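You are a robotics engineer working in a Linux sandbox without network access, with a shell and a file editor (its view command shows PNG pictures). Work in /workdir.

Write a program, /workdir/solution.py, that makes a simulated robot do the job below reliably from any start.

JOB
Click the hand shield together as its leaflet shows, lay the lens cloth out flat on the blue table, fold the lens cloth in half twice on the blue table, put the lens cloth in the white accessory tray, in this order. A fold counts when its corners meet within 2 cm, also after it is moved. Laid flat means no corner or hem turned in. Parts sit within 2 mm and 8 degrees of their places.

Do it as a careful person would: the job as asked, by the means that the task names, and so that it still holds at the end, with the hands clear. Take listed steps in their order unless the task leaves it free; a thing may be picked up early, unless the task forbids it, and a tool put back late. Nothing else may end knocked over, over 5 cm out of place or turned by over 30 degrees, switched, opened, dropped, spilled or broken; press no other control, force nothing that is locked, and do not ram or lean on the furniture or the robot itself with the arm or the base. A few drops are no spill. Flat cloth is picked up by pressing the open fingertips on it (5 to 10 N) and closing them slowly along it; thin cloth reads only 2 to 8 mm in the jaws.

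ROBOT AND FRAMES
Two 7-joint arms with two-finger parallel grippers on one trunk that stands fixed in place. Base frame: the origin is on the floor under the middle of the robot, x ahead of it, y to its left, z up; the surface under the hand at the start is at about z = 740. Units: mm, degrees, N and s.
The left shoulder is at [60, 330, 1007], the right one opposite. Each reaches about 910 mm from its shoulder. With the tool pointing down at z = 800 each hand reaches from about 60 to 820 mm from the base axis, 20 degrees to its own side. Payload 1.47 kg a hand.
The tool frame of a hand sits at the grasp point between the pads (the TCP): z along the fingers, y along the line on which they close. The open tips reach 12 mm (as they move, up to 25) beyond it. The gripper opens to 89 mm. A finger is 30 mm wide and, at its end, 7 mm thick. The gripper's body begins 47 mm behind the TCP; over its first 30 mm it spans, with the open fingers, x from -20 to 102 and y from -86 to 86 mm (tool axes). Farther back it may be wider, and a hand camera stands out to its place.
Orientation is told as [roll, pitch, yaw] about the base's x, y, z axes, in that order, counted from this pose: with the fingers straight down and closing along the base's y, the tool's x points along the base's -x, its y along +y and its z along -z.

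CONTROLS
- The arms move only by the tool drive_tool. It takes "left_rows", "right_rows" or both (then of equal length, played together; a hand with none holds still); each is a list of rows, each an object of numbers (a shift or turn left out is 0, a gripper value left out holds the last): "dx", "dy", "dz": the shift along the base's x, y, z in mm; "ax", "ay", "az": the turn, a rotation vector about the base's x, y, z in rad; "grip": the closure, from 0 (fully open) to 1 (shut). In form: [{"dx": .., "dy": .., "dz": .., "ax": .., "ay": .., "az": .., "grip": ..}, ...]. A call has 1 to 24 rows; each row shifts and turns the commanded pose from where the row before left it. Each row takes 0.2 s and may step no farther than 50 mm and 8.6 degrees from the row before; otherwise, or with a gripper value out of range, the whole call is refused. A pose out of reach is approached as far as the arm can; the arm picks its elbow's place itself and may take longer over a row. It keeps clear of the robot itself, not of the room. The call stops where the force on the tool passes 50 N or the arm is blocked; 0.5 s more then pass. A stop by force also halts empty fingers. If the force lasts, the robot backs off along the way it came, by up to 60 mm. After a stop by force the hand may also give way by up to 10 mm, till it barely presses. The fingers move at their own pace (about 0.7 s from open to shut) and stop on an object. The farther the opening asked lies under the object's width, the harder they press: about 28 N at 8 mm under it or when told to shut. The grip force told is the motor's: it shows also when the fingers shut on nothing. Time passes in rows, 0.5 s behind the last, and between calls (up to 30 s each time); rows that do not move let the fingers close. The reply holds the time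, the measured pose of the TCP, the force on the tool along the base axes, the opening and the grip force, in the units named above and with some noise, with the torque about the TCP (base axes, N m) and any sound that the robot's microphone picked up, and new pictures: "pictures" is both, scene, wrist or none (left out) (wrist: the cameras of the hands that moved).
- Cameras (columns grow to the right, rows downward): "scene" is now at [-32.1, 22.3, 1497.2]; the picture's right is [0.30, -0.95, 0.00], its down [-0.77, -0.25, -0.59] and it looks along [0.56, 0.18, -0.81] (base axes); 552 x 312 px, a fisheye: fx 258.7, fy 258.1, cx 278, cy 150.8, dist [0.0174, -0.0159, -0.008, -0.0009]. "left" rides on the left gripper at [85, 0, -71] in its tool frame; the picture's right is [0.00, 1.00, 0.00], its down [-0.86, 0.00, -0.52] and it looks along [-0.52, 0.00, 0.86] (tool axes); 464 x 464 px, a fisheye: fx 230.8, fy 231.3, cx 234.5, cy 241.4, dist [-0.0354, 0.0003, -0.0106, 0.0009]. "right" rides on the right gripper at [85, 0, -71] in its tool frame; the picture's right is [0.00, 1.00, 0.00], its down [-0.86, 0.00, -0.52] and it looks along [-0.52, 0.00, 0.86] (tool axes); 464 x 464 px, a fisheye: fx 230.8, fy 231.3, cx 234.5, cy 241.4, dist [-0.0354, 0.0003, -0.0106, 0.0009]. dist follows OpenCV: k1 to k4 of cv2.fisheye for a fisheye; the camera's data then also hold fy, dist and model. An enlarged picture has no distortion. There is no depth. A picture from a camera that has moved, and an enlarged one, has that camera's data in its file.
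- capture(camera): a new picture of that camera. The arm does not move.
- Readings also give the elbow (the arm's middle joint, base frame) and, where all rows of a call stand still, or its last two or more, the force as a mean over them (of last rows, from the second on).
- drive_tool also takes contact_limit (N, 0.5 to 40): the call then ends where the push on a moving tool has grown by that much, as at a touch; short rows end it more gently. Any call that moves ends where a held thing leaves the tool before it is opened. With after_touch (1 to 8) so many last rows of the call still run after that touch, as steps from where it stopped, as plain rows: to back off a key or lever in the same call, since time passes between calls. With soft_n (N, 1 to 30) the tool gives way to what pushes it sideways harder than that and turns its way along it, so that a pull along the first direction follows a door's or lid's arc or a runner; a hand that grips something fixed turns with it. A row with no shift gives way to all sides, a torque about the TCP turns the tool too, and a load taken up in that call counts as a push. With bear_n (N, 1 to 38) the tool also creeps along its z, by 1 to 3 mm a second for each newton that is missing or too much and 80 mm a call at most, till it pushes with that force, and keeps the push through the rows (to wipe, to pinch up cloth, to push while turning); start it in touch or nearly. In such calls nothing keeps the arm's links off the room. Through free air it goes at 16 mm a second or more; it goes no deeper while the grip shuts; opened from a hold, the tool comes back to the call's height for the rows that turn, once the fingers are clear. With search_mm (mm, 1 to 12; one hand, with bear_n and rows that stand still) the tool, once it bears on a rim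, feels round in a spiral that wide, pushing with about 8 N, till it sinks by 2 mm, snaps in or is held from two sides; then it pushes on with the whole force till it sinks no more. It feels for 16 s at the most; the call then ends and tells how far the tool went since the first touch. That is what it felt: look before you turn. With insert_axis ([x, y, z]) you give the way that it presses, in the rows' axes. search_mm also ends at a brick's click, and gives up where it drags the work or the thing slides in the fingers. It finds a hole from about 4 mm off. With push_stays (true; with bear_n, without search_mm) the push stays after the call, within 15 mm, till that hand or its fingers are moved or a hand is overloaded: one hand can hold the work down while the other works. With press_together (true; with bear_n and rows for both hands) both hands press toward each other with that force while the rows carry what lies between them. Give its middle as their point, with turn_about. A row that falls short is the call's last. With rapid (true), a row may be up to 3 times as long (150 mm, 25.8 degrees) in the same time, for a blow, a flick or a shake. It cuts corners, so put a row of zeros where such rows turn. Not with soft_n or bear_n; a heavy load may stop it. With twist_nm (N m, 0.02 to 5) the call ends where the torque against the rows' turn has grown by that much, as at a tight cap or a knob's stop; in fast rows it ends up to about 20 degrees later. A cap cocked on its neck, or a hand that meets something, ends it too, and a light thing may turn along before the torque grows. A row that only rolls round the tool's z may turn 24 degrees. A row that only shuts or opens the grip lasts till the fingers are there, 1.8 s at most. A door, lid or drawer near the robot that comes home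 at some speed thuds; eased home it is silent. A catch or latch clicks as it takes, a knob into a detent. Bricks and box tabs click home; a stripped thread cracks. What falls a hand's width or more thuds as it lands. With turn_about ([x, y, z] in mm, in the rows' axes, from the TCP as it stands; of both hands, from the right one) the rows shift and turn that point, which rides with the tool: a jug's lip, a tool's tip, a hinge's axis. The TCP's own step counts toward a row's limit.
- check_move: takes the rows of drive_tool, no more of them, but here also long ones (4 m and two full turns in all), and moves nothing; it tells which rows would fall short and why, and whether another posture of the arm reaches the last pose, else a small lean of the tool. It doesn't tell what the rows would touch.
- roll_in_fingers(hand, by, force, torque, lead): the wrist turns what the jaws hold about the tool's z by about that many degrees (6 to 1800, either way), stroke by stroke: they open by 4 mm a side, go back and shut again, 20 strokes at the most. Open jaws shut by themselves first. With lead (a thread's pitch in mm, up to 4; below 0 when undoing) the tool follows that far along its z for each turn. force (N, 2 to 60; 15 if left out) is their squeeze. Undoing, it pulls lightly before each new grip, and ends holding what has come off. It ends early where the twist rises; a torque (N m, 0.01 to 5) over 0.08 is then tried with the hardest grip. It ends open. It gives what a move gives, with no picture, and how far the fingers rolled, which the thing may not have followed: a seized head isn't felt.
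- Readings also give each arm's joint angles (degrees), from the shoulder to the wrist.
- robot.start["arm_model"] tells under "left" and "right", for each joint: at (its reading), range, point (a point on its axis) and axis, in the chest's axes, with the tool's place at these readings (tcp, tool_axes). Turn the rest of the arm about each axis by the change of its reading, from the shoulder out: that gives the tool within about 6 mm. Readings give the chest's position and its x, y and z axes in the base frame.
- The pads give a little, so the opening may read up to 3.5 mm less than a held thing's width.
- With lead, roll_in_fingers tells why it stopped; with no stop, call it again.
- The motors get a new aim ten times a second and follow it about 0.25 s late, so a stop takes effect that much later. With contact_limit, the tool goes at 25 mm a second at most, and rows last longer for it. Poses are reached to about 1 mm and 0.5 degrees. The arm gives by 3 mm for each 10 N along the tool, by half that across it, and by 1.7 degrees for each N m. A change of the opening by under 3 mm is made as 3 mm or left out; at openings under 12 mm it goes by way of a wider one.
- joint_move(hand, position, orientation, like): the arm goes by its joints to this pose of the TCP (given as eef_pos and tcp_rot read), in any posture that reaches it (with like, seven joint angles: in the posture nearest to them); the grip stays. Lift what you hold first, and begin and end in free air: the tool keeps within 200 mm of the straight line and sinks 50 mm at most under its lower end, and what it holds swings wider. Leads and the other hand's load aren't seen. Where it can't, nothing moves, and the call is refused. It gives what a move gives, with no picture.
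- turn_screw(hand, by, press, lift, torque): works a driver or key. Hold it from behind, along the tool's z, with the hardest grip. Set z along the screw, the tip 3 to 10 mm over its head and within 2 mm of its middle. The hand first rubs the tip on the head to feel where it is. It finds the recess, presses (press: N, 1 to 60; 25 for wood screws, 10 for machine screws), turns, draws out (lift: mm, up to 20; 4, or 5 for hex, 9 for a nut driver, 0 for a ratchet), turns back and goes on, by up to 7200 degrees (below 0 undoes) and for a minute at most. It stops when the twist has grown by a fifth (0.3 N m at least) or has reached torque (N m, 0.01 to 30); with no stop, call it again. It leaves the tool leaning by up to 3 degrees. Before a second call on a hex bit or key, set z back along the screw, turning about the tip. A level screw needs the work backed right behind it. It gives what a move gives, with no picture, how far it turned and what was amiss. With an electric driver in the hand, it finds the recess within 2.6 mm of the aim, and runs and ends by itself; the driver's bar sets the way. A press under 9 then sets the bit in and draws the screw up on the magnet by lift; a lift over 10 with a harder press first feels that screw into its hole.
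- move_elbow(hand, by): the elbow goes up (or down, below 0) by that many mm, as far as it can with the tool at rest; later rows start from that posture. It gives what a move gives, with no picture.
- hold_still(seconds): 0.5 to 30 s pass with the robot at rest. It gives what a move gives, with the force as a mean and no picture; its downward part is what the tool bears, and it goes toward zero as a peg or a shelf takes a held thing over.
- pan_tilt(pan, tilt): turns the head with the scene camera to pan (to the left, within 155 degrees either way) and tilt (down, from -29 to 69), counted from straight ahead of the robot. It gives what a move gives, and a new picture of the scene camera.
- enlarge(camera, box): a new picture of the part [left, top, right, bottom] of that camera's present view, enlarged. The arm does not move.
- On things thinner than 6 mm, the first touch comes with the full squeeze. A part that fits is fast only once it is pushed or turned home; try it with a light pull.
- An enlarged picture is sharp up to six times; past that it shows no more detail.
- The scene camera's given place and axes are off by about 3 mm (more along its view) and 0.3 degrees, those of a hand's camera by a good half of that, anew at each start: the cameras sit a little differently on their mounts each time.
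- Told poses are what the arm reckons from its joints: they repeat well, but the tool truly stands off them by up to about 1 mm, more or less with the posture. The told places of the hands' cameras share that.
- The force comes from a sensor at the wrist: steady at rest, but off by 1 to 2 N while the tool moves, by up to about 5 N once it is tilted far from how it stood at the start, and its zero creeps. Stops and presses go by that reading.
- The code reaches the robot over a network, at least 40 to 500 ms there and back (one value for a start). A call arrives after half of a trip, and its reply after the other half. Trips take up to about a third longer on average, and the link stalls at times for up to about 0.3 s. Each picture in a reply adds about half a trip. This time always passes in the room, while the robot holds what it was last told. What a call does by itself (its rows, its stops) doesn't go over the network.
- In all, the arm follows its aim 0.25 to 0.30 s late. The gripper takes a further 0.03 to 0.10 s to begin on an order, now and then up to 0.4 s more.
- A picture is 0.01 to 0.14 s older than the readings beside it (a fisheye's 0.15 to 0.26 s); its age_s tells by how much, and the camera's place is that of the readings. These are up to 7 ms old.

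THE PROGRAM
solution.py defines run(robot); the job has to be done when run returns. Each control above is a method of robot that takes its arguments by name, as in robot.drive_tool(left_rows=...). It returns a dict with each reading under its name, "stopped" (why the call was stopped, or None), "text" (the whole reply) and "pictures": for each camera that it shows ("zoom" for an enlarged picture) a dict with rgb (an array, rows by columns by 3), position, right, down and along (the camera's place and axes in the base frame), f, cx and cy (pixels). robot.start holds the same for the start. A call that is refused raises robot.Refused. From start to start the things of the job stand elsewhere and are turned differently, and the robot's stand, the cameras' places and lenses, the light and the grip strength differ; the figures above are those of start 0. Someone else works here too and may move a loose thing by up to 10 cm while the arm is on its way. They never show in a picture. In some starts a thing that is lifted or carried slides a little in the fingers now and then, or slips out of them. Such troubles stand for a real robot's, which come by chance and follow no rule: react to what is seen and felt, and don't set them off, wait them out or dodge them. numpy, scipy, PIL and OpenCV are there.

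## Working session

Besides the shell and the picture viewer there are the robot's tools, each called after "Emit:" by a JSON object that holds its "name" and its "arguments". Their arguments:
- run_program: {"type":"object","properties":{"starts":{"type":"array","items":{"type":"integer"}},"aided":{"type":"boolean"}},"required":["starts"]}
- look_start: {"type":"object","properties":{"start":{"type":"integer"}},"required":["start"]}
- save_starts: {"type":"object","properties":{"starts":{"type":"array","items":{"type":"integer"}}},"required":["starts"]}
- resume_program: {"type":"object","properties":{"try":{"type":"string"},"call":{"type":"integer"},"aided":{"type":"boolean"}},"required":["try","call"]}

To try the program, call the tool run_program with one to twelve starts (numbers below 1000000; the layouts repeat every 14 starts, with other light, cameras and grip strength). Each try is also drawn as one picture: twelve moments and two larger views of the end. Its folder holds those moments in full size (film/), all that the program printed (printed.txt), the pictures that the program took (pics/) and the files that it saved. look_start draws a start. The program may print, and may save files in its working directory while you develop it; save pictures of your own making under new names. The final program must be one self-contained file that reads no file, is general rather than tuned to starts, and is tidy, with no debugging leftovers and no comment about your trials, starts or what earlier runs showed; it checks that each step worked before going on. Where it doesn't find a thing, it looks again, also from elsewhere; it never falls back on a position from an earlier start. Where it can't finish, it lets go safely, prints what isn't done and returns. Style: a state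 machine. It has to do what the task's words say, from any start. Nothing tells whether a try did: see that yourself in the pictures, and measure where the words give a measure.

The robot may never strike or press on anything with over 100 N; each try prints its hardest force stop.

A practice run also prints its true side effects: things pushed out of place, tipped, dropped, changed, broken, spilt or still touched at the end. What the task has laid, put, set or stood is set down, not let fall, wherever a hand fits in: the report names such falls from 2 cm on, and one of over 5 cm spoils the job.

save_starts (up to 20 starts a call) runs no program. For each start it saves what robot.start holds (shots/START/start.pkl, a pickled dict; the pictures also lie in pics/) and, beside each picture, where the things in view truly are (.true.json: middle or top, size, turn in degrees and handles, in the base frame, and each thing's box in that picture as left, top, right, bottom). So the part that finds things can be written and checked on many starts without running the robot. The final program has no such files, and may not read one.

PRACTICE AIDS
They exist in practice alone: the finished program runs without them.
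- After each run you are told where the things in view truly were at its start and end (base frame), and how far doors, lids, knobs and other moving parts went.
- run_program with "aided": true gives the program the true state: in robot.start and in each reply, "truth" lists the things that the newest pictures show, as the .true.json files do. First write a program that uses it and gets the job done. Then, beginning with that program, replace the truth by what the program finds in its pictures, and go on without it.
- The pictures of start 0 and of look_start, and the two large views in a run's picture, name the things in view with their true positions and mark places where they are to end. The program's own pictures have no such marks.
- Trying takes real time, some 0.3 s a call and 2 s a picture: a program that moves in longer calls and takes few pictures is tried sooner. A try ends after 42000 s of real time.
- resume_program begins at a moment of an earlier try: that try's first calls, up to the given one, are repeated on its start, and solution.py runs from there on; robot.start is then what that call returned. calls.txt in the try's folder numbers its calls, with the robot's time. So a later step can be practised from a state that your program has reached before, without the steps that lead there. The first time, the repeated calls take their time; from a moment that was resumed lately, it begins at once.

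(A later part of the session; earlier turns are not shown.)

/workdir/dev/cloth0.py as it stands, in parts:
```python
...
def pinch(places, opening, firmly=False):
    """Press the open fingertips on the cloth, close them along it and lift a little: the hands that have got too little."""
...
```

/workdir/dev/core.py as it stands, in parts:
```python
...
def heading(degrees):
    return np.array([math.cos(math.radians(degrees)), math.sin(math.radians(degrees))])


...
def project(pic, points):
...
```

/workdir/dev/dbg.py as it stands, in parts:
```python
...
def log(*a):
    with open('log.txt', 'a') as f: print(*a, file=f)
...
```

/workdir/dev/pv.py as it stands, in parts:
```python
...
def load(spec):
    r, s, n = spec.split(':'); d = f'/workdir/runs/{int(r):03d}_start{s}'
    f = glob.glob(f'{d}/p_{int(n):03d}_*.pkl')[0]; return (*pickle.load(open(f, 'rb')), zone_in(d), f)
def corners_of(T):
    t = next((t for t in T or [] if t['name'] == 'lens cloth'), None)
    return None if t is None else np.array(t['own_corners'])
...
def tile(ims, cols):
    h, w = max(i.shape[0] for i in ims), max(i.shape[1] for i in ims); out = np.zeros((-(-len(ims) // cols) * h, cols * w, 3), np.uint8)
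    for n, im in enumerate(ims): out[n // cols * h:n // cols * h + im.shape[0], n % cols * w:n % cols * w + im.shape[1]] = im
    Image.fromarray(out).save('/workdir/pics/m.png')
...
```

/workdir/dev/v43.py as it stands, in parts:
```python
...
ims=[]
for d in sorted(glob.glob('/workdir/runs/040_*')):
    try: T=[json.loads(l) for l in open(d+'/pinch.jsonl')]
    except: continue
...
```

View /workdir/pics/m.png

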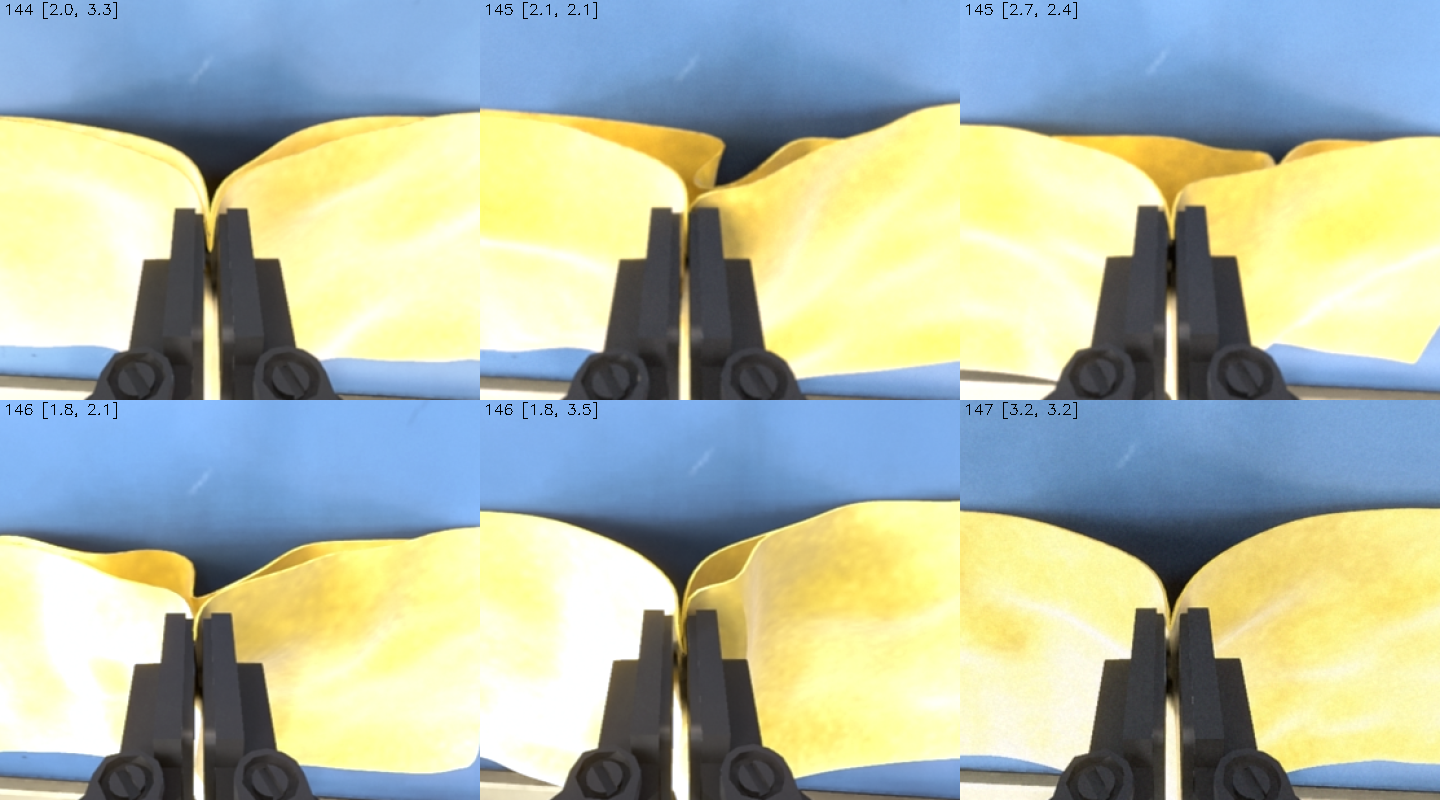

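```bash
cd /workdir; for s in 144 145 146 147; do echo "--- $s"; awk '/hem moved/{n=7} n>0{print; n--}' runs/041_start$s/log.txt | cut -c1-330; done
```

```text
--- 144
  hem moved -1.6
t521.3 l [510.0,352.5,770.2] [-0.3,-11.9,-81.6] F[0.5,0.1,0.1] T[-0.02,0.07,-0.02] w39.9/0.1 J[-47,22,40,133,-4,30,92] r [527.4,227.6,771.2] [0.2,47.0,-81.4] F[0.1,2.8,1.4] T[-0.43,-0.01,0.03] w39.9/0.0 J[33,54,13,80,58,33,-106]  
t522.7 l [511.4,352.5,767.8] [-0.4,-11.6,-81.7] F[-1.9,-0.5,10.7] T[0.08,0.29,0.0] w40.3/1.3 J[-46,22,39,132,-5,30,92] r [528.4,228.7,767.7] [0.7,47.1,-81.1] F[-0.9,1.5,7.0] T[-0.32,-0.05,0.0] w39.9/0.4 J[33,55,14,79,58,32,-107]  
t528.7 l [512.4,353.1,768.4] [0.3,-11.8,-82.0] F[-0.2,-0.7,10.0] T[0.07,0.12,-0.03] w3.6/27.5 J[-47,22,39,133,-4,29,92] r [528.7,229.5,768.4] [0.5,47.2,-81.2] F[-0.1,2.3,8.0] T[-0.34,-0.01,0.04] w3.6/8.5 J[33,55,14,79,58,33,-106]  
  shut 6.0s r=3.6/8 l=3.6/28
t529.9 l [509.4,352.6,775.1] [0.0,-12.0,-81.9] F[0.7,-0.3,0.2] T[0.0,0.09,-0.04] w3.3/27.5 J[-48,21,40,133,-3,30,91] r [527.2,228.1,774.3] [0.0,46.8,-81.6] F[-0.3,2.6,1.0] T[-0.32,-0.02,-0.01] w2.0/3.1 J[33,54,13,80,57,33,-105]  
  pinch 40 r[156  73]=2.0/3 l[141 176]=3.3/28
--- 145
  hem moved -0.8
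t462.5 l [506.7,353.3,770.8] [-0.2,-11.8,-82.3] F[-0.7,1.1,0.3] T[-0.15,-0.13,0.01] w40.5/0.1 J[-14,16,7,133,18,31,75] r [523.0,227.1,771.4] [0.1,47.0,-82.8] F[0.3,-0.8,-0.2] T[0.12,0.02,0.02] w39.9/0.0 J[40,53,3,81,69,36,-110]  
t463.9 l [507.6,353.5,767.8] [-0.1,-11.6,-82.3] F[-2.7,0.8,9.7] T[-0.05,0.01,0.04] w40.8/1.6 J[-14,17,7,133,18,31,75] r [524.4,228.5,767.7] [0.7,47.3,-82.4] F[-1.2,-1.4,6.9] T[0.09,-0.08,-0.04] w40.5/0.4 J[40,53,4,80,69,36,-110]  
t469.9 l [508.8,353.2,768.6] [0.2,-11.6,-82.5] F[-2.9,-0.6,11.4] T[-0.13,-0.01,0.03] w6.3/11.2 J[-14,17,7,133,18,31,74] r [523.9,230.0,768.2] [0.3,47.3,-82.3] F[-0.1,-0.2,6.3] T[0.23,0.01,0.0] w3.6/9.2 J[40,54,4,80,69,36,-110]  
  shut 6.0s r=3.6/9 l=6.3/11
t471.7 l [506.4,352.9,774.8] [0.1,-11.7,-82.0] F[-0.5,-0.1,0.2] T[-0.15,-0.13,0.0] w2.1/28.5 J[-14,15,7,133,18,31,75] r [522.8,228.3,773.3] [-0.1,46.9,-82.7] F[0.1,0.4,-0.6] T[0.14,0.02,0.01] w2.1/4.5 J[40,53,3,80,68,37,-109]  
  pinch 40 r[152  74]=2.1/4 l[138 178]=2.1/28
  hem moved -1.4
t911.6 l [511.2,350.7,771.4] [0.0,-12.4,-82.7] F[-1.1,1.5,-0.2] T[-0.2,-0.21,0.02] w39.9/0.0 J[-10,17,4,132,21,32,72] r [528.5,225.1,771.2] [-0.2,47.1,-82.8] F[0.2,-0.6,-0.6] T[0.14,0.02,0.04] w39.9/0.1 J[49,54,-11,79,79,44,-111]  
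t912.9 l [511.7,351.0,767.9] [-0.2,-12.2,-82.6] F[-2.6,0.0,9.4] T[-0.16,0.06,0.07] w40.5/2.0 J[-10,17,4,131,21,32,72] r [529.2,226.2,768.0] [0.2,47.5,-82.5] F[-0.7,-2.0,7.5] T[0.15,0.02,0.04] w39.9/0.6 J[49,54,-10,79,80,44,-112]  
t918.9 l [512.8,351.6,768.2] [0.5,-12.1,-82.7] F[-2.4,0.1,10.8] T[-0.12,-0.18,0.04] w2.4/3.5 J[-10,17,4,132,21,31,72] r [528.9,227.5,768.1] [0.0,47.7,-82.5] F[-0.3,0.2,7.9] T[0.22,0.02,0.01] w3.9/7.8 J[49,55,-10,78,80,44,-112]  
  shut 6.0s r=3.9/8 l=2.4/4
t920.1 l [509.7,351.0,774.5] [0.1,-12.1,-82.6] F[-1.0,1.3,-0.3] T[-0.2,-0.19,0.02] w2.4/2.8 J[-10,16,3,132,21,32,73] r [527.8,225.3,772.5] [-0.5,47.1,-83.0] F[0.3,-0.7,-0.3] T[0.14,0.01,0.05] w2.7/3.6 J[49,54,-10,79,79,44,-111]  
  pinch 40 r[157  71]=2.7/4 l[143 175]=2.4/3
--- 146
  hem moved -2.0
t438.1 l [458.3,505.0,770.4] [0.0,-12.0,-80.6] F[0.1,-0.5,0.3] T[0.05,0.0,0.0] w40.2/0.0 J[-23,16,-3,132,21,37,54] r [477.1,379.4,769.0] [5.5,52.6,-78.4] F[0.1,-1.2,-3.2] T[0.53,0.09,0.0] w40.2/0.0 J[31,81,48,56,-3,17,-67]  
t439.3 l [458.8,505.1,768.2] [0.2,-11.8,-80.7] F[-1.8,-1.7,10.2] T[0.05,0.14,0.03] w40.9/1.0 J[-23,16,-3,132,21,36,54] r [477.7,380.0,768.8] [5.4,53.1,-78.6] F[0.0,-1.9,8.1] T[0.35,0.37,0.17] w40.9/0.9 J[31,82,49,56,-3,17,-68]  
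t445.0 l [460.1,505.8,768.7] [0.2,-11.7,-80.7] F[-0.6,-1.8,10.1] T[0.07,0.01,0.0] w3.5/3.0 J[-23,17,-3,131,21,36,54] r [477.2,380.6,767.9] [5.8,53.2,-78.3] F[-0.3,-0.5,7.6] T[0.42,0.13,0.15] w2.1/27.7 J[31,82,49,56,-3,17,-68]  
  shut 5.7s r=2.1/28 l=3.5/3
t446.5 l [457.6,505.1,775.3] [0.0,-12.1,-80.7] F[0.1,-0.4,0.5] T[0.05,0.02,-0.02] w2.1/27.7 J[-23,15,-4,132,20,37,54] r [476.5,379.2,772.1] [5.4,52.6,-78.6] F[1.4,-0.7,-1.7] T[0.3,0.11,0.12] w1.8/27.8 J[31,81,48,57,-3,17,-67]  
  pinch 40 r[154  76]=1.8/28 l[138 176]=2.1/28
  hem moved -3.8
t750.2 l [453.8,499.0,771.1] [0.3,-12.0,-80.7] F[-0.4,-0.3,0.0] T[0.02,-0.08,0.02] w39.9/0.1 J[-23,15,-3,133,21,36,54] r [473.5,374.6,769.7] [3.4,51.2,-78.7] F[1.0,-1.4,-1.8] T[0.34,0.07,0.06] w39.9/0.2 J[52,71,4,52,63,32,-96]  
t751.4 l [454.8,499.6,767.9] [0.3,-11.7,-80.6] F[-2.5,-1.3,10.2] T[0.08,0.17,0.03] w40.2/1.8 J[-23,16,-3,133,21,35,54] r [473.5,376.0,767.9] [3.3,51.7,-78.8] F[1.1,-0.4,5.8] T[0.39,0.31,0.08] w40.2/0.6 J[52,72,5,51,63,32,-96]  
t757.2 l [456.2,499.2,768.7] [0.4,-11.9,-80.7] F[-0.6,-1.8,10.8] T[0.0,-0.09,0.01] w3.8/10.3 J[-23,16,-3,133,21,35,54] r [474.1,377.2,768.0] [4.4,51.6,-77.7] F[0.6,0.2,6.4] T[0.41,0.1,0.1] w3.8/5.3 J[52,72,5,51,63,32,-96]  
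  shut 5.8s r=3.8/5 l=3.8/10
t758.7 l [453.3,498.5,774.1] [0.1,-12.1,-80.7] F[-0.3,-1.5,-0.1] T[-0.05,-0.1,0.02] w3.5/9.3 J[-23,14,-3,133,21,36,54] r [472.8,375.0,771.8] [3.1,51.3,-78.7] F[1.0,0.6,-2.1] T[0.36,0.11,0.09] w1.8/28.6 J[52,71,5,52,63,32,-95]  
  pinch 40 r[151  71]=1.8/29 l[134 170]=3.5/9
--- 147
  hem moved -3.2
t557.5 l [518.8,299.4,770.0] [-0.1,-12.2,-83.7] F[0.6,0.3,-0.7] T[-0.08,0.1,0.0] w40.0/0.0 J[-9,18,9,131,18,30,80] r [531.2,177.0,769.9] [-0.2,47.3,-83.9] F[-1.0,0.2,-1.3] T[0.12,-0.1,-0.11] w40.0/0.1 J[59,52,-28,88,92,54,-118]  
t559.0 l [519.7,299.3,767.8] [0.1,-12.0,-83.7] F[-1.1,0.5,8.7] T[0.0,0.16,0.01] w40.5/1.8 J[-9,18,9,131,18,30,80] r [532.4,177.9,767.8] [0.6,47.7,-83.2] F[-2.0,-0.3,7.7] T[0.19,-0.16,-0.12] w40.5/0.7 J[58,52,-27,88,93,54,-119]  
t565.1 l [521.4,299.0,768.5] [0.0,-11.9,-83.6] F[0.5,-0.5,9.9] T[0.02,0.14,-0.01] w3.5/27.7 J[-8,18,9,131,17,30,81] r [534.3,177.6,768.5] [1.1,47.8,-82.9] F[0.7,0.6,8.2] T[0.24,-0.17,-0.15] w3.5/4.8 J[58,52,-27,88,93,54,-120]  
  shut 6.1s r=3.5/5 l=3.5/28
t566.4 l [518.5,299.5,774.3] [-0.5,-12.0,-83.5] F[0.6,0.0,-0.5] T[-0.03,0.07,0.0] w3.2/28.2 J[-8,17,9,131,17,31,81] r [530.7,176.7,771.7] [0.1,47.2,-83.5] F[-1.0,0.3,-1.5] T[0.18,-0.1,-0.12] w3.2/3.9 J[59,52,-28,88,92,54,-118]  
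  pinch 40 r[161  72]=3.2/4 l[149 172]=3.2/28
```

```bash
cd /workdir/dev; cat flow.py; cat > flow2.py <<'E'
import sys, glob, re
for d in sorted(glob.glob('/workdir/runs/%03d_start*' % int(sys.argv[1]))):
    L = [l for l in open(d + '/log.txt') if not re.match(r't[-\d]', l)]
    on, out, st, t0 = False, [], None, 0
    for l in L:
        if l.startswith('== MAKE_ROOM'): on = True; t0 = int(l.split('t')[-1])
        if not on: continue
        if l.startswith('=='):
            st = l.split()[1]
            if st not in ('JUDGE_CLOTH', 'FREE_CLOTH', 'MAKE_ROOM', 'WITHDRAW', 'RETURN_TRAY'): out.append('%s@%d' % ({'SPREAD_CLOTH': 'SPR', 'LAY_BACK': 'LAY', 'TURN_CLOTH': 'TURN', 'SLIDE_CLOTH': 'sl', 'FOLD_ONCE': 'F1', 'FOLD_AGAIN': 'F2', 'STOW_CLOTH': 'STOW'}[st], int(l.split('t')[-1]) - t0))
        elif l.startswith('!!'): out.append('!' + ' '.join(l.split()[1:])[:22].replace(' ', '_'))
        elif l.startswith('  shape'):
            m = re.search(r'size \[ *([-\d.]+) +([-\d.]+) +([-\d.]+) *\] misfit \[ *([-\d.]+) +([-\d.]+) +([-\d.]+)', l)
            out.append('(%dx%d %d/%d/%d)' % tuple(int(float(m[i])) for i in (1, 2, 4, 5, 6)) if m else '(%s)' % l.split()[3])
    print(d[-3:], ' '.join(out))
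E
python3 flow2.py 41; python3 flow2.py 40
```

```text
import sys,glob,re
for d in sorted(glob.glob(f'/workdir/runs/{int(sys.argv[1]):03d}_start*'), key=lambda d:int(d.split('start')[-1])):
    out=[]
    for l in open(d+'/log.txt'):
        if l.startswith('=='):
            w=l.split()
            if w[1] not in ('JUDGE_CLOTH','FREE_CLOTH','PREPARE','WITHDRAW'): out.append(w[1].replace('_CLOTH','').replace('LAY_BACK','LAY').replace('FOLD_ONCE','F1').replace('FOLD_AGAIN','F2')+(w[2][1:] if w[1]!='SLIDE_CLOTH' else ''))
        elif l.startswith('!!'): out.append('!'+l[3:].strip().replace('the ','')[:14].replace(' ','_'))
        elif l.startswith('  shape'):
            m=re.search(r'size \[ *([\d.]+) +([\d.]+).*misfit \[ *([-\d.]+) +([-\d.]+) +([-\d.]+)',l)
            a=l.split()[3]
            out.append('(%dx%d/%d)'%(float(m[1]),float(m[2]),max(float(m[k]) for k in (3,4,5))) if m else '(%s)'%a)
    print(d.split('start')[-1],' '.join(out)); print()
136 (114x198 28/19/30) SPR@20 (148x258 70/56/41) (295x257 11/7/22) LAY@120 (223x236 11/9/5) sl@161 (299x239 9/6/13) TURN@172 !stopped_in_row_4_(left (162x221 50/42/26) SPR@204 !no_corner_trails_withi (214x192 78/61/24) SPR@251 (0.47) (0.34) SPR@356 (0.48) (0.38)
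137 
138 (114x174 47/45/32) SPR@24 (101x252 48/34/45) !the_cloth_is_still_dou (102x259 51/37/39) SPR@99 (0.40) (259x231 11/11/41) sl@190 (263x230 10/9/38) LAY@200 (208x237 15/10/18) sl@235 (290x270 23/15/11) sl@246 (285x289 24/14/10) sl@255 (284x291 22/10/10) LAY@265 !stopped_in_row_2_(righ (132x112 15/8/18) SPR@305 !no_corner_trails_withi (0.37) SPR@346 (196x254 52/32/27) (239x245 15/8/22) sl@447 (238x241 17/8/20) LAY@457 (197x289 12/6/12) sl@498 (295x287 4/6/8) LAY@510
139 (0.16) SPR@29 !no_corner_trails_withi (214x164 41/22/23) SPR@72 (226x245 67/57/34) (241x251 14/8/14) LAY@176 (179x252 9/6/10) sl@232 (295x247 4/4/10) TURN@244 (233x262 28/19/31) LAY@290 (216x292 27/20/11) sl@330 (293x292 30/18/7) TURN@341 (272x266 6/7/17) sl@389 (282x267 6/3/18) LAY@399 (206x264 12/4/25) sl@442 (295x261 14/4/26) TURN@455 (284x288 5/5/5) sl@515 (288x293 8/6/4)
140 (115x182 37/38/38) SPR@20 (0.30) !the_cloth_is_still_dou (0.30) SPR@90 !the_fingers_have_not_c (0.28) SPR@103 (0.33) (255x264 7/3/7) sl@204 (251x265 6/4/4) LAY@212 (208x264 6/3/4) sl@251 (295x261 6/2/8) TURN@263 (293x287 21/14/11) sl@316 (289x294 12/3/9) LAY@324 (208x292 5/3/6) sl@364 (279x289 20/8/6) LAY@373 (208x291 7/5/7) sl@410 (279x290 18/8/7) TURN@420 (291x263 4/6/11) sl@467 (287x267 3/7/7) LAY@476 (214x265 8/3/6) sl@508 (295x264 6/3/10) sl@517
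141 (115x191 20/21/25) SPR@22 (143x209 28/22/38) !the_cloth_is_still_dou (137x223 40/30/47) SPR@84 (177x223 61/42/39) (237x260 20/12/24) sl@179 (236x262 17/12/19) LAY@189 (207x277 15/8/22) sl@224 (295x270 10/7/17) TURN@235 (266x273 13/8/22) sl@273 (273x290 12/8/17) LAY@282 (210x265 7/4/21) sl@317 (294x271 14/11/16) TURN@329 (256x283 9/8/19) LAY@371 (204x289 7/9/11) sl@405 (283x285 24/14/10) LAY@417 (206x263 17/13/17) sl@460 (279x270 43/27/18) SPR@471 !more_than_one_corner_t (210x172 54/39/48) SPR@536 (0.40) (295x262 44/25/4) sl@619 (295x260 44/24/4) LAY@629 (202x278 26/13/11) sl@666 (298x284 30/19/9) LAY@676 (207x291 17/9/7) sl@721 (298x292 11/6/6) TURN@731
142 !the_tray_is_not_in_sig !the_tray_is_not_in_sig !the_tray_is_not_in_sig
143 (0.28) SPR@19 !more_than_one_corner_t (213x122 45/33/46) SPR@67 (186x236 37/22/36) (246x222 14/8/29) LAY@159 (220x291 32/12/5) sl@198 (296x291 36/9/4) TURN@210 (263x286 14/11/25) sl@266 (273x287 18/9/15) LAY@274 (217x291 32/8/9) sl@308 (295x290 38/12/6) TURN@318 (282x281 26/13/15) sl@370 (282x290 30/16/16) sl@378 (288x292 15/11/10) LAY@386 (210x165 30/17/26) SPR@421 !no_corner_trails_withi (174x164 58/43/25)
144 (92x190 25/23/19) SPR@24 !more_than_one_corner_t (234x112 40/32/27) SPR@87 (206x250 48/57/44) (256x292 8/3/3) sl@188 (257x291 10/5/4) LAY@197 (211x290 6/3/5) sl@230 (298x290 5/3/3) F1@245 (298x148 9/2/9) F2@283 (150x153 13/4/2) STOW@338 !the_fingers_have_not_c (155x161 15/9/8) SPR@357 !no_corner_trails_withi (262x133 45/28/39) SPR@395 !the_fingers_have_not_c (254x134 47/30/38) SPR@412 (147x252 66/50/46) (284x248 15/10/22) LAY@506 (214x277 16/8/8) sl@546 (296x268 17/6/7) TURN@557 (259x264 11/7/29) sl@594 (267x261 10/6/25) LAY@604 (179x262 5/7/14) sl@640 (268x260 5/7/12) TURN@651 (257x252 11/12/20) sl@698
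145 (0.19) SPR@26 (185x240 78/65/45) (264x287 12/6/5) sl@134 (262x290 11/7/4) LAY@144 (210x291 14/6/12) sl@185 (297x289 8/4/5) F1@200 (300x148 3/3/6) F2@235 (0.34) !the_quarters_do_not_li (0.34) SPR@282 !no_corner_trails_withi (216x116 33/22/35) SPR@326 !more_than_one_corner_t (229x162 68/53/38) SPR@384 (0.37) (265x261 9/6/16) LAY@478 (213x263 11/6/12) sl@525 (298x261 6/4/15) TURN@536 (281x286 8/10/11) sl@591 (289x293 17/15/6) LAY@600 (220x291 4/2/6) sl@638 (297x290 7/4/7) F1@650 (295x148 13/2/3) F2@685 (174x167 31/21/30) !the_quarters_do_not_li
146 (80x175 25/27/22) SPR@18 !no_corner_trails_withi (232x95 26/15/21) SPR@56 (213x260 93/73/42) (252x292 10/2/3) sl@154 (252x291 11/4/4) LAY@162 (213x290 5/3/4) sl@194 (296x289 8/3/5) F1@204 (296x146 5/2/8) F2@238 (163x183 29/23/38) !the_quarters_do_not_li (162x184 31/24/38) SPR@284 (138x269 11/7/28) (263x222 35/19/12) LAY@379 (219x221 7/4/7) sl@416 (294x220 4/2/7) TURN@427 (268x289 8/4/24) sl@464 (273x292 8/6/20) LAY@472 (202x288 6/3/7) sl@504 (296x290 8/4/7) F1@515 (302x146 7/5/7) F2@550 (153x151 8/3/6) STOW@597
147 (0.17) SPR@28 (0.39) (266x248 20/9/6) LAY@134 (210x248 7/3/6) sl@177 (297x248 3/2/4) TURN@189 (290x289 16/7/9) LAY@241 (225x290 7/3/6) sl@275 (296x288 8/5/6) F1@289 (296x147 3/3/4) F2@331 (151x154 10/2/2) STOW@389 !stopped_in_row_16_(lef (154x151 9/5/6) SPR@416 (0.28) !the_cloth_is_still_dou (0.28) SPR@489 !more_than_one_corner_t (228x149 35/24/21)
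124 (113x174 46/44/33) SPR@24 (0.25) !the_cloth_is_still_dou (0.25) SPR@94 !more_than_one_corner_t (221x125 59/57/42) SPR@162 !more_than_one_corner_t (129x226 43/32/40) SPR@229 !no_corner_trails_withi (193x149 32/40/31) SPR@267 (0.36) (138x247 63/49/50) SPR@376 (0.54) (166x290 78/61/47) SPR@485 (151x236 57/43/55)
125 (0.16) SPR@29 !the_fingers_have_not_c (0.16) SPR@45 (198x234 55/36/32) (254x289 24/10/20) LAY@161 (205x294 13/7/6) sl@218 (297x292 4/4/4) F1@231 (296x147 4/4/4) F2@280 !stopped_in_row_1_(left (295x144 5/2/6) SPR@301 (124x232 23/17/22) !the_cloth_is_still_dou (123x262 22/14/23) SPR@378 (0.43) (255x293 7/3/10) sl@483 (256x291 10/2/8) LAY@494 (197x292 17/10/3) sl@550 (297x291 4/4/3) F1@566 (298x148 4/3/8) F2@618 (283x149 2/2/4) (280x149 7/5/5) (172x197 41/21/12)
126 (118x182 42/42/39) SPR@22 !no_corner_trails_withi (228x105 36/23/14) SPR@63 (227x222 69/60/38) (252x293 14/7/4) sl@151 (253x293 13/8/6) LAY@160 (217x268 25/13/22) sl@204 (299x292 7/4/3) F1@214 (297x158 6/2/6) F2@258 (285x160 10/11/15) (263x163 14/14/15) (168x184 28/21/25) (167x184 27/21/25) SPR@383 !the_fingers_have_not_c (163x183 30/25/25) SPR@400 (164x271 60/39/21) (263x202 61/42/22) SPR@490 (220x219 43/31/20) (224x256 77/58/55) SPR@580 (0.46)
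127 (114x190 20/21/26) SPR@25 (0.45) (293x285 14/22/11) sl@119 (291x294 9/5/5) F1@130 (306x147 7/3/8) F2@179 (299x148 9/3/3) (275x149 16/14/9) (173x167 35/16/19) (173x167 35/18/19) SPR@312 (170x236 39/38/29) !the_cloth_is_still_dou (171x247 45/36/29) SPR@375 !the_fingers_have_not_c (171x244 45/29/31) SPR@392 !more_than_one_corner_t (249x160 30/21/11) SPR@451 !stopped_in_row_1_(left (250x159 30/21/10) SPR@466 (0.49) (268x293 17/7/14) sl@563 (267x291 18/8/15) LAY@573
128 (100x197 39/30/30) SPR@23 !stopped_in_row_1_(left (85x270 18/13/35) SPR@37 !more_than_one_corner_t (228x126 40/25/33) SPR@89 !no_corner_trails_withi (238x155 37/20/24) SPR@118 (100x202 43/31/21) !the_cloth_is_still_dou (106x217 44/35/38) SPR@177 (187x212 33/54/33) (240x262 13/9/22) LAY@264 (206x258 6/4/10) sl@297 (296x257 6/6/6) TURN@306 (249x286 11/7/11) sl@350 (264x286 7/4/10) LAY@359 (197x289 20/11/19) sl@409 (296x289 22/11/5) LAY@419 !stopped_in_row_8_(righ !stopped_in_row_1_(righ (131x117 23/14/20) SPR@453 (188x210 89/69/32) (129x232 55/39/46) SPR@537 !the_fingers_have_not_c (142x242 63/48/44) SPR@553 !more_than_one_corner_t
129 (0.27) SPR@22 (0.50) (252x294 14/4/10) sl@119 (255x291 13/3/6) LAY@127 (212x294 14/9/11) sl@173 (295x294 6/3/6) F1@183 (300x148 5/2/4) F2@226 (283x153 17/4/2) !stopped_in_row_1_(left (290x151 17/7/7) SPR@289 (0.37) (268x295 5/2/5) sl@378 (267x294 5/3/5) LAY@386 (214x293 5/3/4) sl@433 (296x292 7/3/5) F1@442 (298x149 5/2/4) F2@486 (295x150 10/3/6) (287x152 13/10/5) (148x205 39/28/49)
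130 (84x188 18/13/21) SPR@26 !no_corner_trails_withi (160x137 52/44/49) SPR@62 (0.47) (254x291 13/3/4) LAY@166 (219x292 9/7/6) sl@201 (298x291 6/3/4) F1@212 (296x148 1/2/7) F2@262 (273x147 7/5/7) (281x148 10/7/12) (150x153 10/3/3) (150x153 10/3/3) SPR@409 (189x205 46/29/32) (239x241 18/8/19) LAY@509 (219x170 68/51/43) SPR@548 (163x205 74/58/26)
131 !the_tray_is_not_in_sig !the_tray_is_not_in_sig !the_tray_is_not_in_sig
132 (0.15) SPR@23 !no_corner_trails_withi (274x86 13/11/6) SPR@64 (205x154 66/55/41) (281x260 18/15/22) sl@159 (282x259 25/16/16) LAY@169 (226x292 9/5/4) sl@208 (297x291 4/2/5) F1@220 (299x148 3/2/6) F2@264 (273x148 6/6/2) (269x147 8/9/6) (164x148 23/7/13) (164x147 23/7/13) SPR@396 (120x250 61/46/41) (290x278 33/18/12) sl@495 (293x287 33/19/10) LAY@505 (210x292 22/2/3) sl@556 (297x290 24/4/4) LAY@567
133 (109x166 60/49/24) SPR@23 (153x196 57/39/44) (248x193 40/28/25) SPR@112 (0.43) (241x283 16/9/7) sl@231 (241x286 16/10/6) LAY@240 (217x293 7/4/3) sl@275 (297x293 6/4/2) F1@287 (297x149 4/2/7) F2@333 (289x152 15/10/8) (284x149 16/13/7) (154x165 15/12/18) (154x165 14/11/18) SPR@471 !no_corner_trails_withi (155x124 21/9/29) SPR@501 (109x179 23/15/29) !the_cloth_is_still_dou (105x190 37/24/21) SPR@569 !no_corner_trails_withi
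134 (90x218 27/16/25) SPR@28 (0.42) (145x255 62/44/45) SPR@151 (0.46) (253x293 13/3/6) LAY@271 (203x295 6/3/2) sl@332 (298x291 5/5/3) F1@345 (298x148 4/3/6) F2@401 (290x148 18/16/4) (282x148 20/14/8) !the_cloth_has_slipped_
135 (93x201 33/26/26) SPR@20 !no_corner_trails_withi (219x132 53/41/43) SPR@65 (142x235 63/46/21) !the_cloth_is_still_dou (141x238 62/44/28) SPR@132 (98x254 65/52/41) !the_cloth_is_still_dou (114x286 66/51/44) SPR@196 !stopped_in_row_3_(left (110x285 61/46/43) SPR@206 (0.36) (246x295 32/12/8) LAY@295 (224x295 10/7/13) sl@332 (298x295 13/6/4) LAY@341 !stopped_in_row_2_(righ (139x127 15/14/20) SPR@378 (136x205 41/29/40) !the_cloth_is_still_dou (137x220 43/30/38) SPR@436 !no_corner_trails_withi (213x180 57/37/29) SPR@479 (102x245 28/26/56) !the_cloth_is_still_dou (99x243 27/23/55) SPR@546 (201x211 81/60/31)
```

```bash
cd /workdir/dev; cat > v44.py <<'E'
import sys,glob,json
from pv import *
ims=[]
for d in sorted(glob.glob('/workdir/runs/040_*')):
    try: T=[json.loads(l) for l in open(d+'/pinch.jsonl')]
    except: continue
    L=[l for l in open(d+'/log.txt') if l.startswith(('  pic','  trial'))]
    idx=[i for i,l in enumerate(L) if l.startswith('  trial')]
    for p,i in zip(T,idx):
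        if p['method']!='tent': continue
        n=int(L[i-2].split()[1][:3])
        K=lambda k: np.array(p[k]); fwd=heading(p['way']-90)
        mv=lambda a,b: np.round((K(b)-K(a))[:,:2]@fwd).astype(int).tolist()
        print(d[-3:],p['cells'],'lift',p['lift'],'in',p['inset'],p['lean'],'tent moved',mv('K1','K2'),'then',mv('K2','K3'),p['w3'])
        pic=load('40:%s:%d'%(d.split('start')[-1],n))[0]; h,w=pic['rgb'].shape[:2]
        im=cv2.resize(pic['rgb'],(320,int(320*h/w)),interpolation=cv2.INTER_AREA)
        cv2.putText(im,'%s c%d lift%d'%(d[-3:],p['cells'],p['lift']),(3,14),0,0.5,(0,0,0),1); ims.append((p['lift'],im))
tile([i for _,i in sorted(ims,key=lambda x:x[0])],5)
E
python3 v44.py
```

```text
125 12 lift 30 in 18 -3 tent moved [-11, -4, -12, -3] then [27, -14, 28, -13] [2.8, 3.6]
125 9 lift 15 in 18 -3 tent moved [2, -11, 4, -10] then [11, -20, 7, -21] [4.4, 2.0]
126 15 lift 15 in 5 -3 tent moved [-12, -11, -4, -11] then [42, -20, -11, -9] [1.9, 2.2]
126 12 lift 45 in 5 -3 tent moved [-12, 2, 4, -10] then [34, -27, 23, -15] [2.2, 3.0]
126 9 lift 15 in 5 -3 tent moved [2, 2, 8, 2] then [6, -22, 3, -8] [3.0, 1.9]
127 12 lift 15 in 18 -3 tent moved [-18, -11, -14, -12] then [47, -35, 31, -24] [2.6, 2.9]
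129 15 lift 15 in 18 -12 tent moved [-16, -17, -14, -17] then [36, -17, -4, -9] [1.7, 2.3]
129 12 lift 15 in 5 -3 tent moved [-2, -5, -3, -6] then [22, -21, 4, -13] [8.0, 2.1]
130 15 lift 30 in 5 -12 tent moved [-17, -17, -10, -16] then [39, -30, 37, -19] [1.9, 3.1]
130 9 lift 15 in 5 -12 tent moved [2, -1, 3, -1] then [15, -32, 16, -31] [2.4, 2.9]
132 12 lift 15 in 30 -3 tent moved [-12, -14, -16, -11] then [20, -17, 5, -6] [1.9, 10.8]
132 9 lift 15 in 18 -3 tent moved [1, 0, 4, -4] then [19, -6, 13, -1] [3.5, 2.4]
133 15 lift 45 in 18 -3 tent moved [-6, -11, -6, -9] then [33, -25, -2, -5] [1.5, 6.0]
133 12 lift 30 in 30 -12 tent moved [-6, -5, -4, -5] then [14, -33, 16, -29] [2.4, 2.4]
134 15 lift 45 in 5 -12 tent moved [-8, -9, -8, -8] then [25, -21, 1, -18] [1.6, 10.5]
134 9 lift 30 in 5 -3 tent moved [-3, 3, -3, 0] then [-3, -10, -2, -11] [3.5, 0.0]
```

View /workdir/pics/m.png

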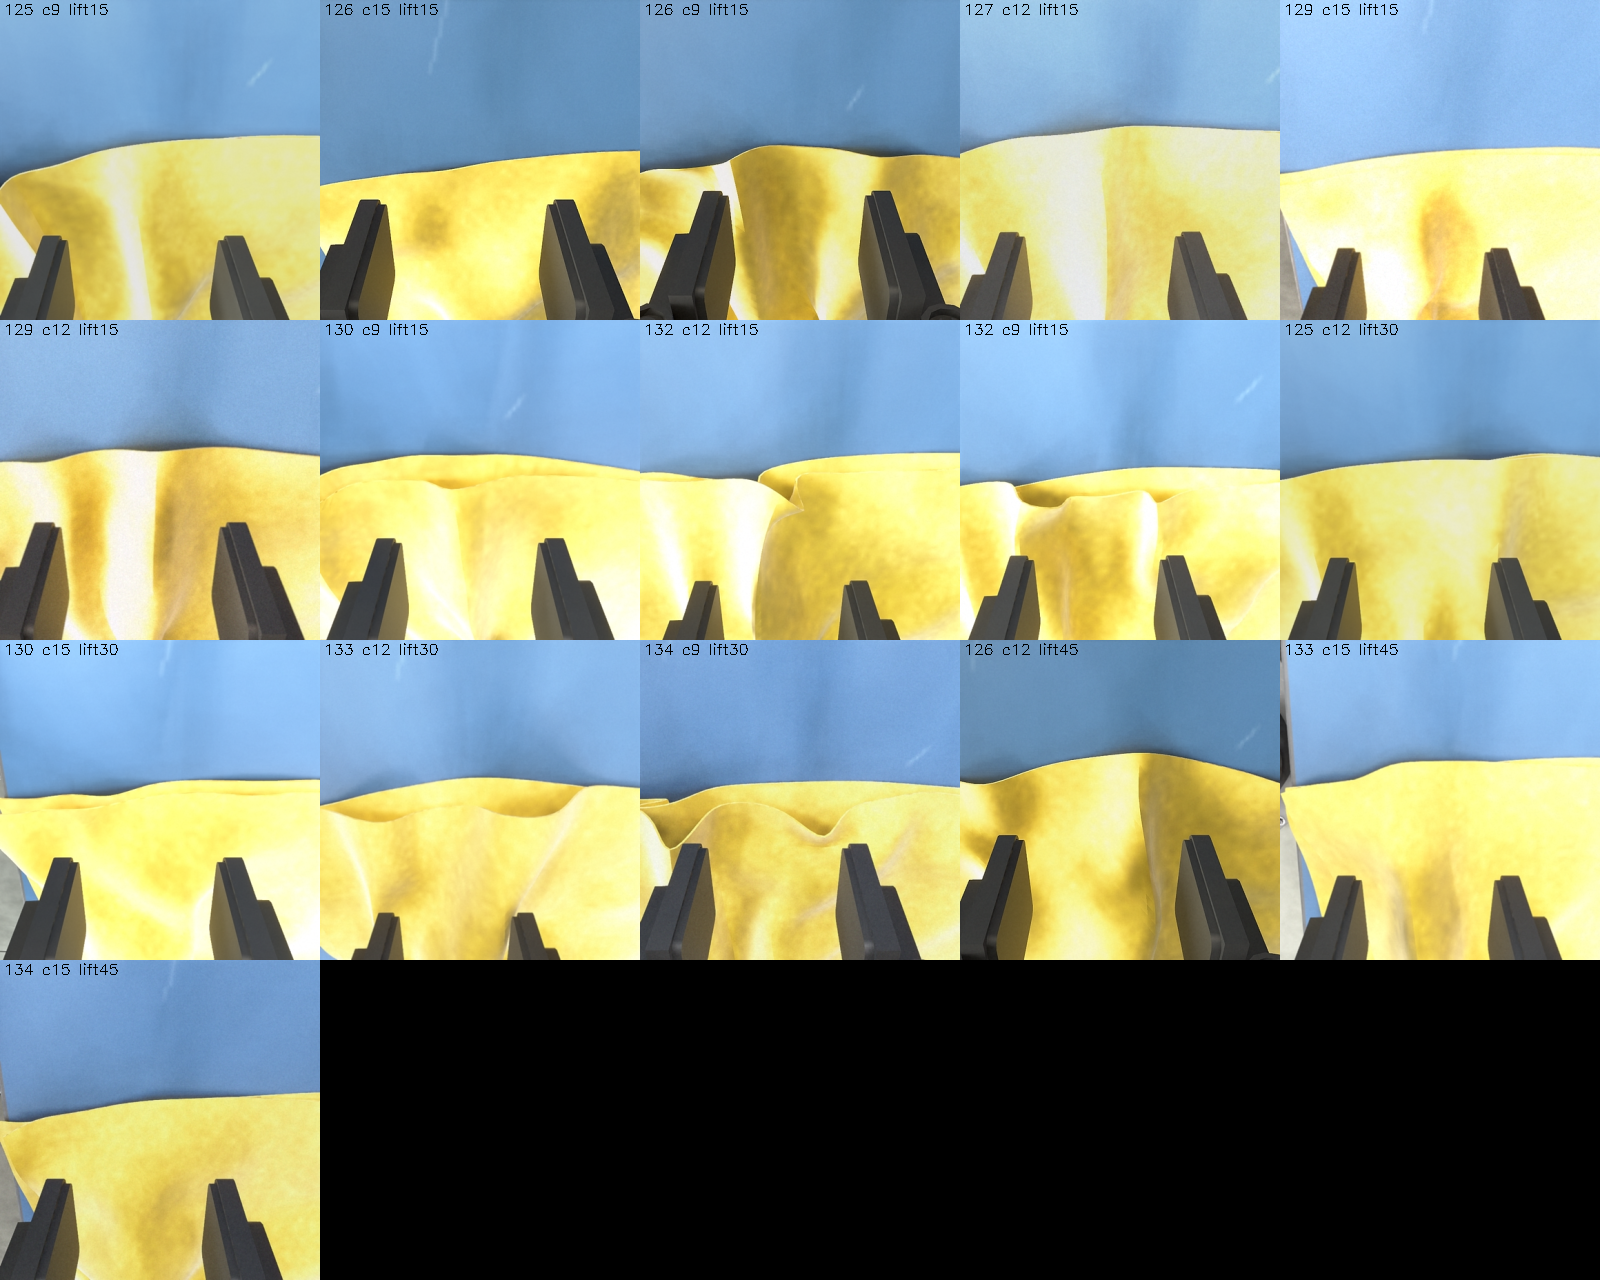

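```bash
cd /workdir; for s in 144 146 147; do grep -n 'corner_shot' runs/041_start$s/log.txt | cut -c1-140; done; ls runs/040_start130 | grep corner
```

```text
484:  pic 059_corner_shot cloth [[50,175,2],[51,166,1],[55,173,1],[49,172,3]] top 22 open 0.25 pairs 9 6 | 8 3 all 9
488:  pic 060_corner_shot cloth [[50,175,2],[51,166,1],[55,173,1],[49,172,3]] top 22 open 0.25 pairs 9 6 | 8 3 all 9
716:  pic 083_corner_shot cloth [[49,171,1],[46,161,2],[44,171,1],[62,181,2]] top 22 open 0.26 pairs 10 20 | 10 16 all 25
718:  pic 084_corner_shot cloth [[49,171,1],[46,161,2],[44,171,1],[62,181,2]] top 22 open 0.26 pairs 10 20 | 10 16 all 25
738:  pic 086_corner_shot cloth [[222,460,5],[223,467,7],[222,460,8],[203,453,8]] top 26 open 0.26 pairs 7 20 | 7 20 all 24
446:  pic 052_corner_shot cloth [[61,178,1],[55,170,3],[55,169,4],[60,169,24]] top 24 open 0.25 pairs 10 20 | 1 24 all 24
448:  pic 053_corner_shot cloth [[61,178,1],[55,170,3],[55,169,4],[60,169,24]] top 24 open 0.25 pairs 10 20 | 1 24 all 24
p_012_take_corners.pkl
p_014_take_corners.pkl
p_016_take_corners.pkl
p_017_take_corners.pkl
p_021_corner_shot.pkl
p_022_corner_shot.pkl
p_037_take_corners.pkl
p_039_take_corners.pkl
p_041_take_corners.pkl
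p_042_take_corners.pkl
p_046_take_corners.pkl
p_048_take_corners.pkl
```

```bash
cd /workdir/dev; cat > v45.py <<'E'
import sys
from pv import *
ims=[]
for spec in sys.argv[2:]:
    pic,pos,axes,op,T,o,f=load(spec); im=np.ascontiguousarray(pic['rgb']).copy(); K=corners_of(T)
    if K is not None:
        for i,k in enumerate(K):
            q=project(pic,k).astype(int); cv2.circle(im,tuple(map(int,q)),3,[(255,0,0),(0,160,0),(0,0,255),(200,0,200)][i],1)
    h,w=im.shape[:2]; s=520/max(h,w); im=cv2.resize(im,(int(w*s),int(h*s)),interpolation=cv2.INTER_AREA)
    cv2.putText(im,spec,(3,14),0,0.5,(0,0,0),1); ims.append(im)
tile(ims,int(sys.argv[1]))
E
python3 v45.py 3 41:144:59 41:146:83 41:147:52 41:144:60 41:146:86 41:147:53
```

```text
(no output)
```

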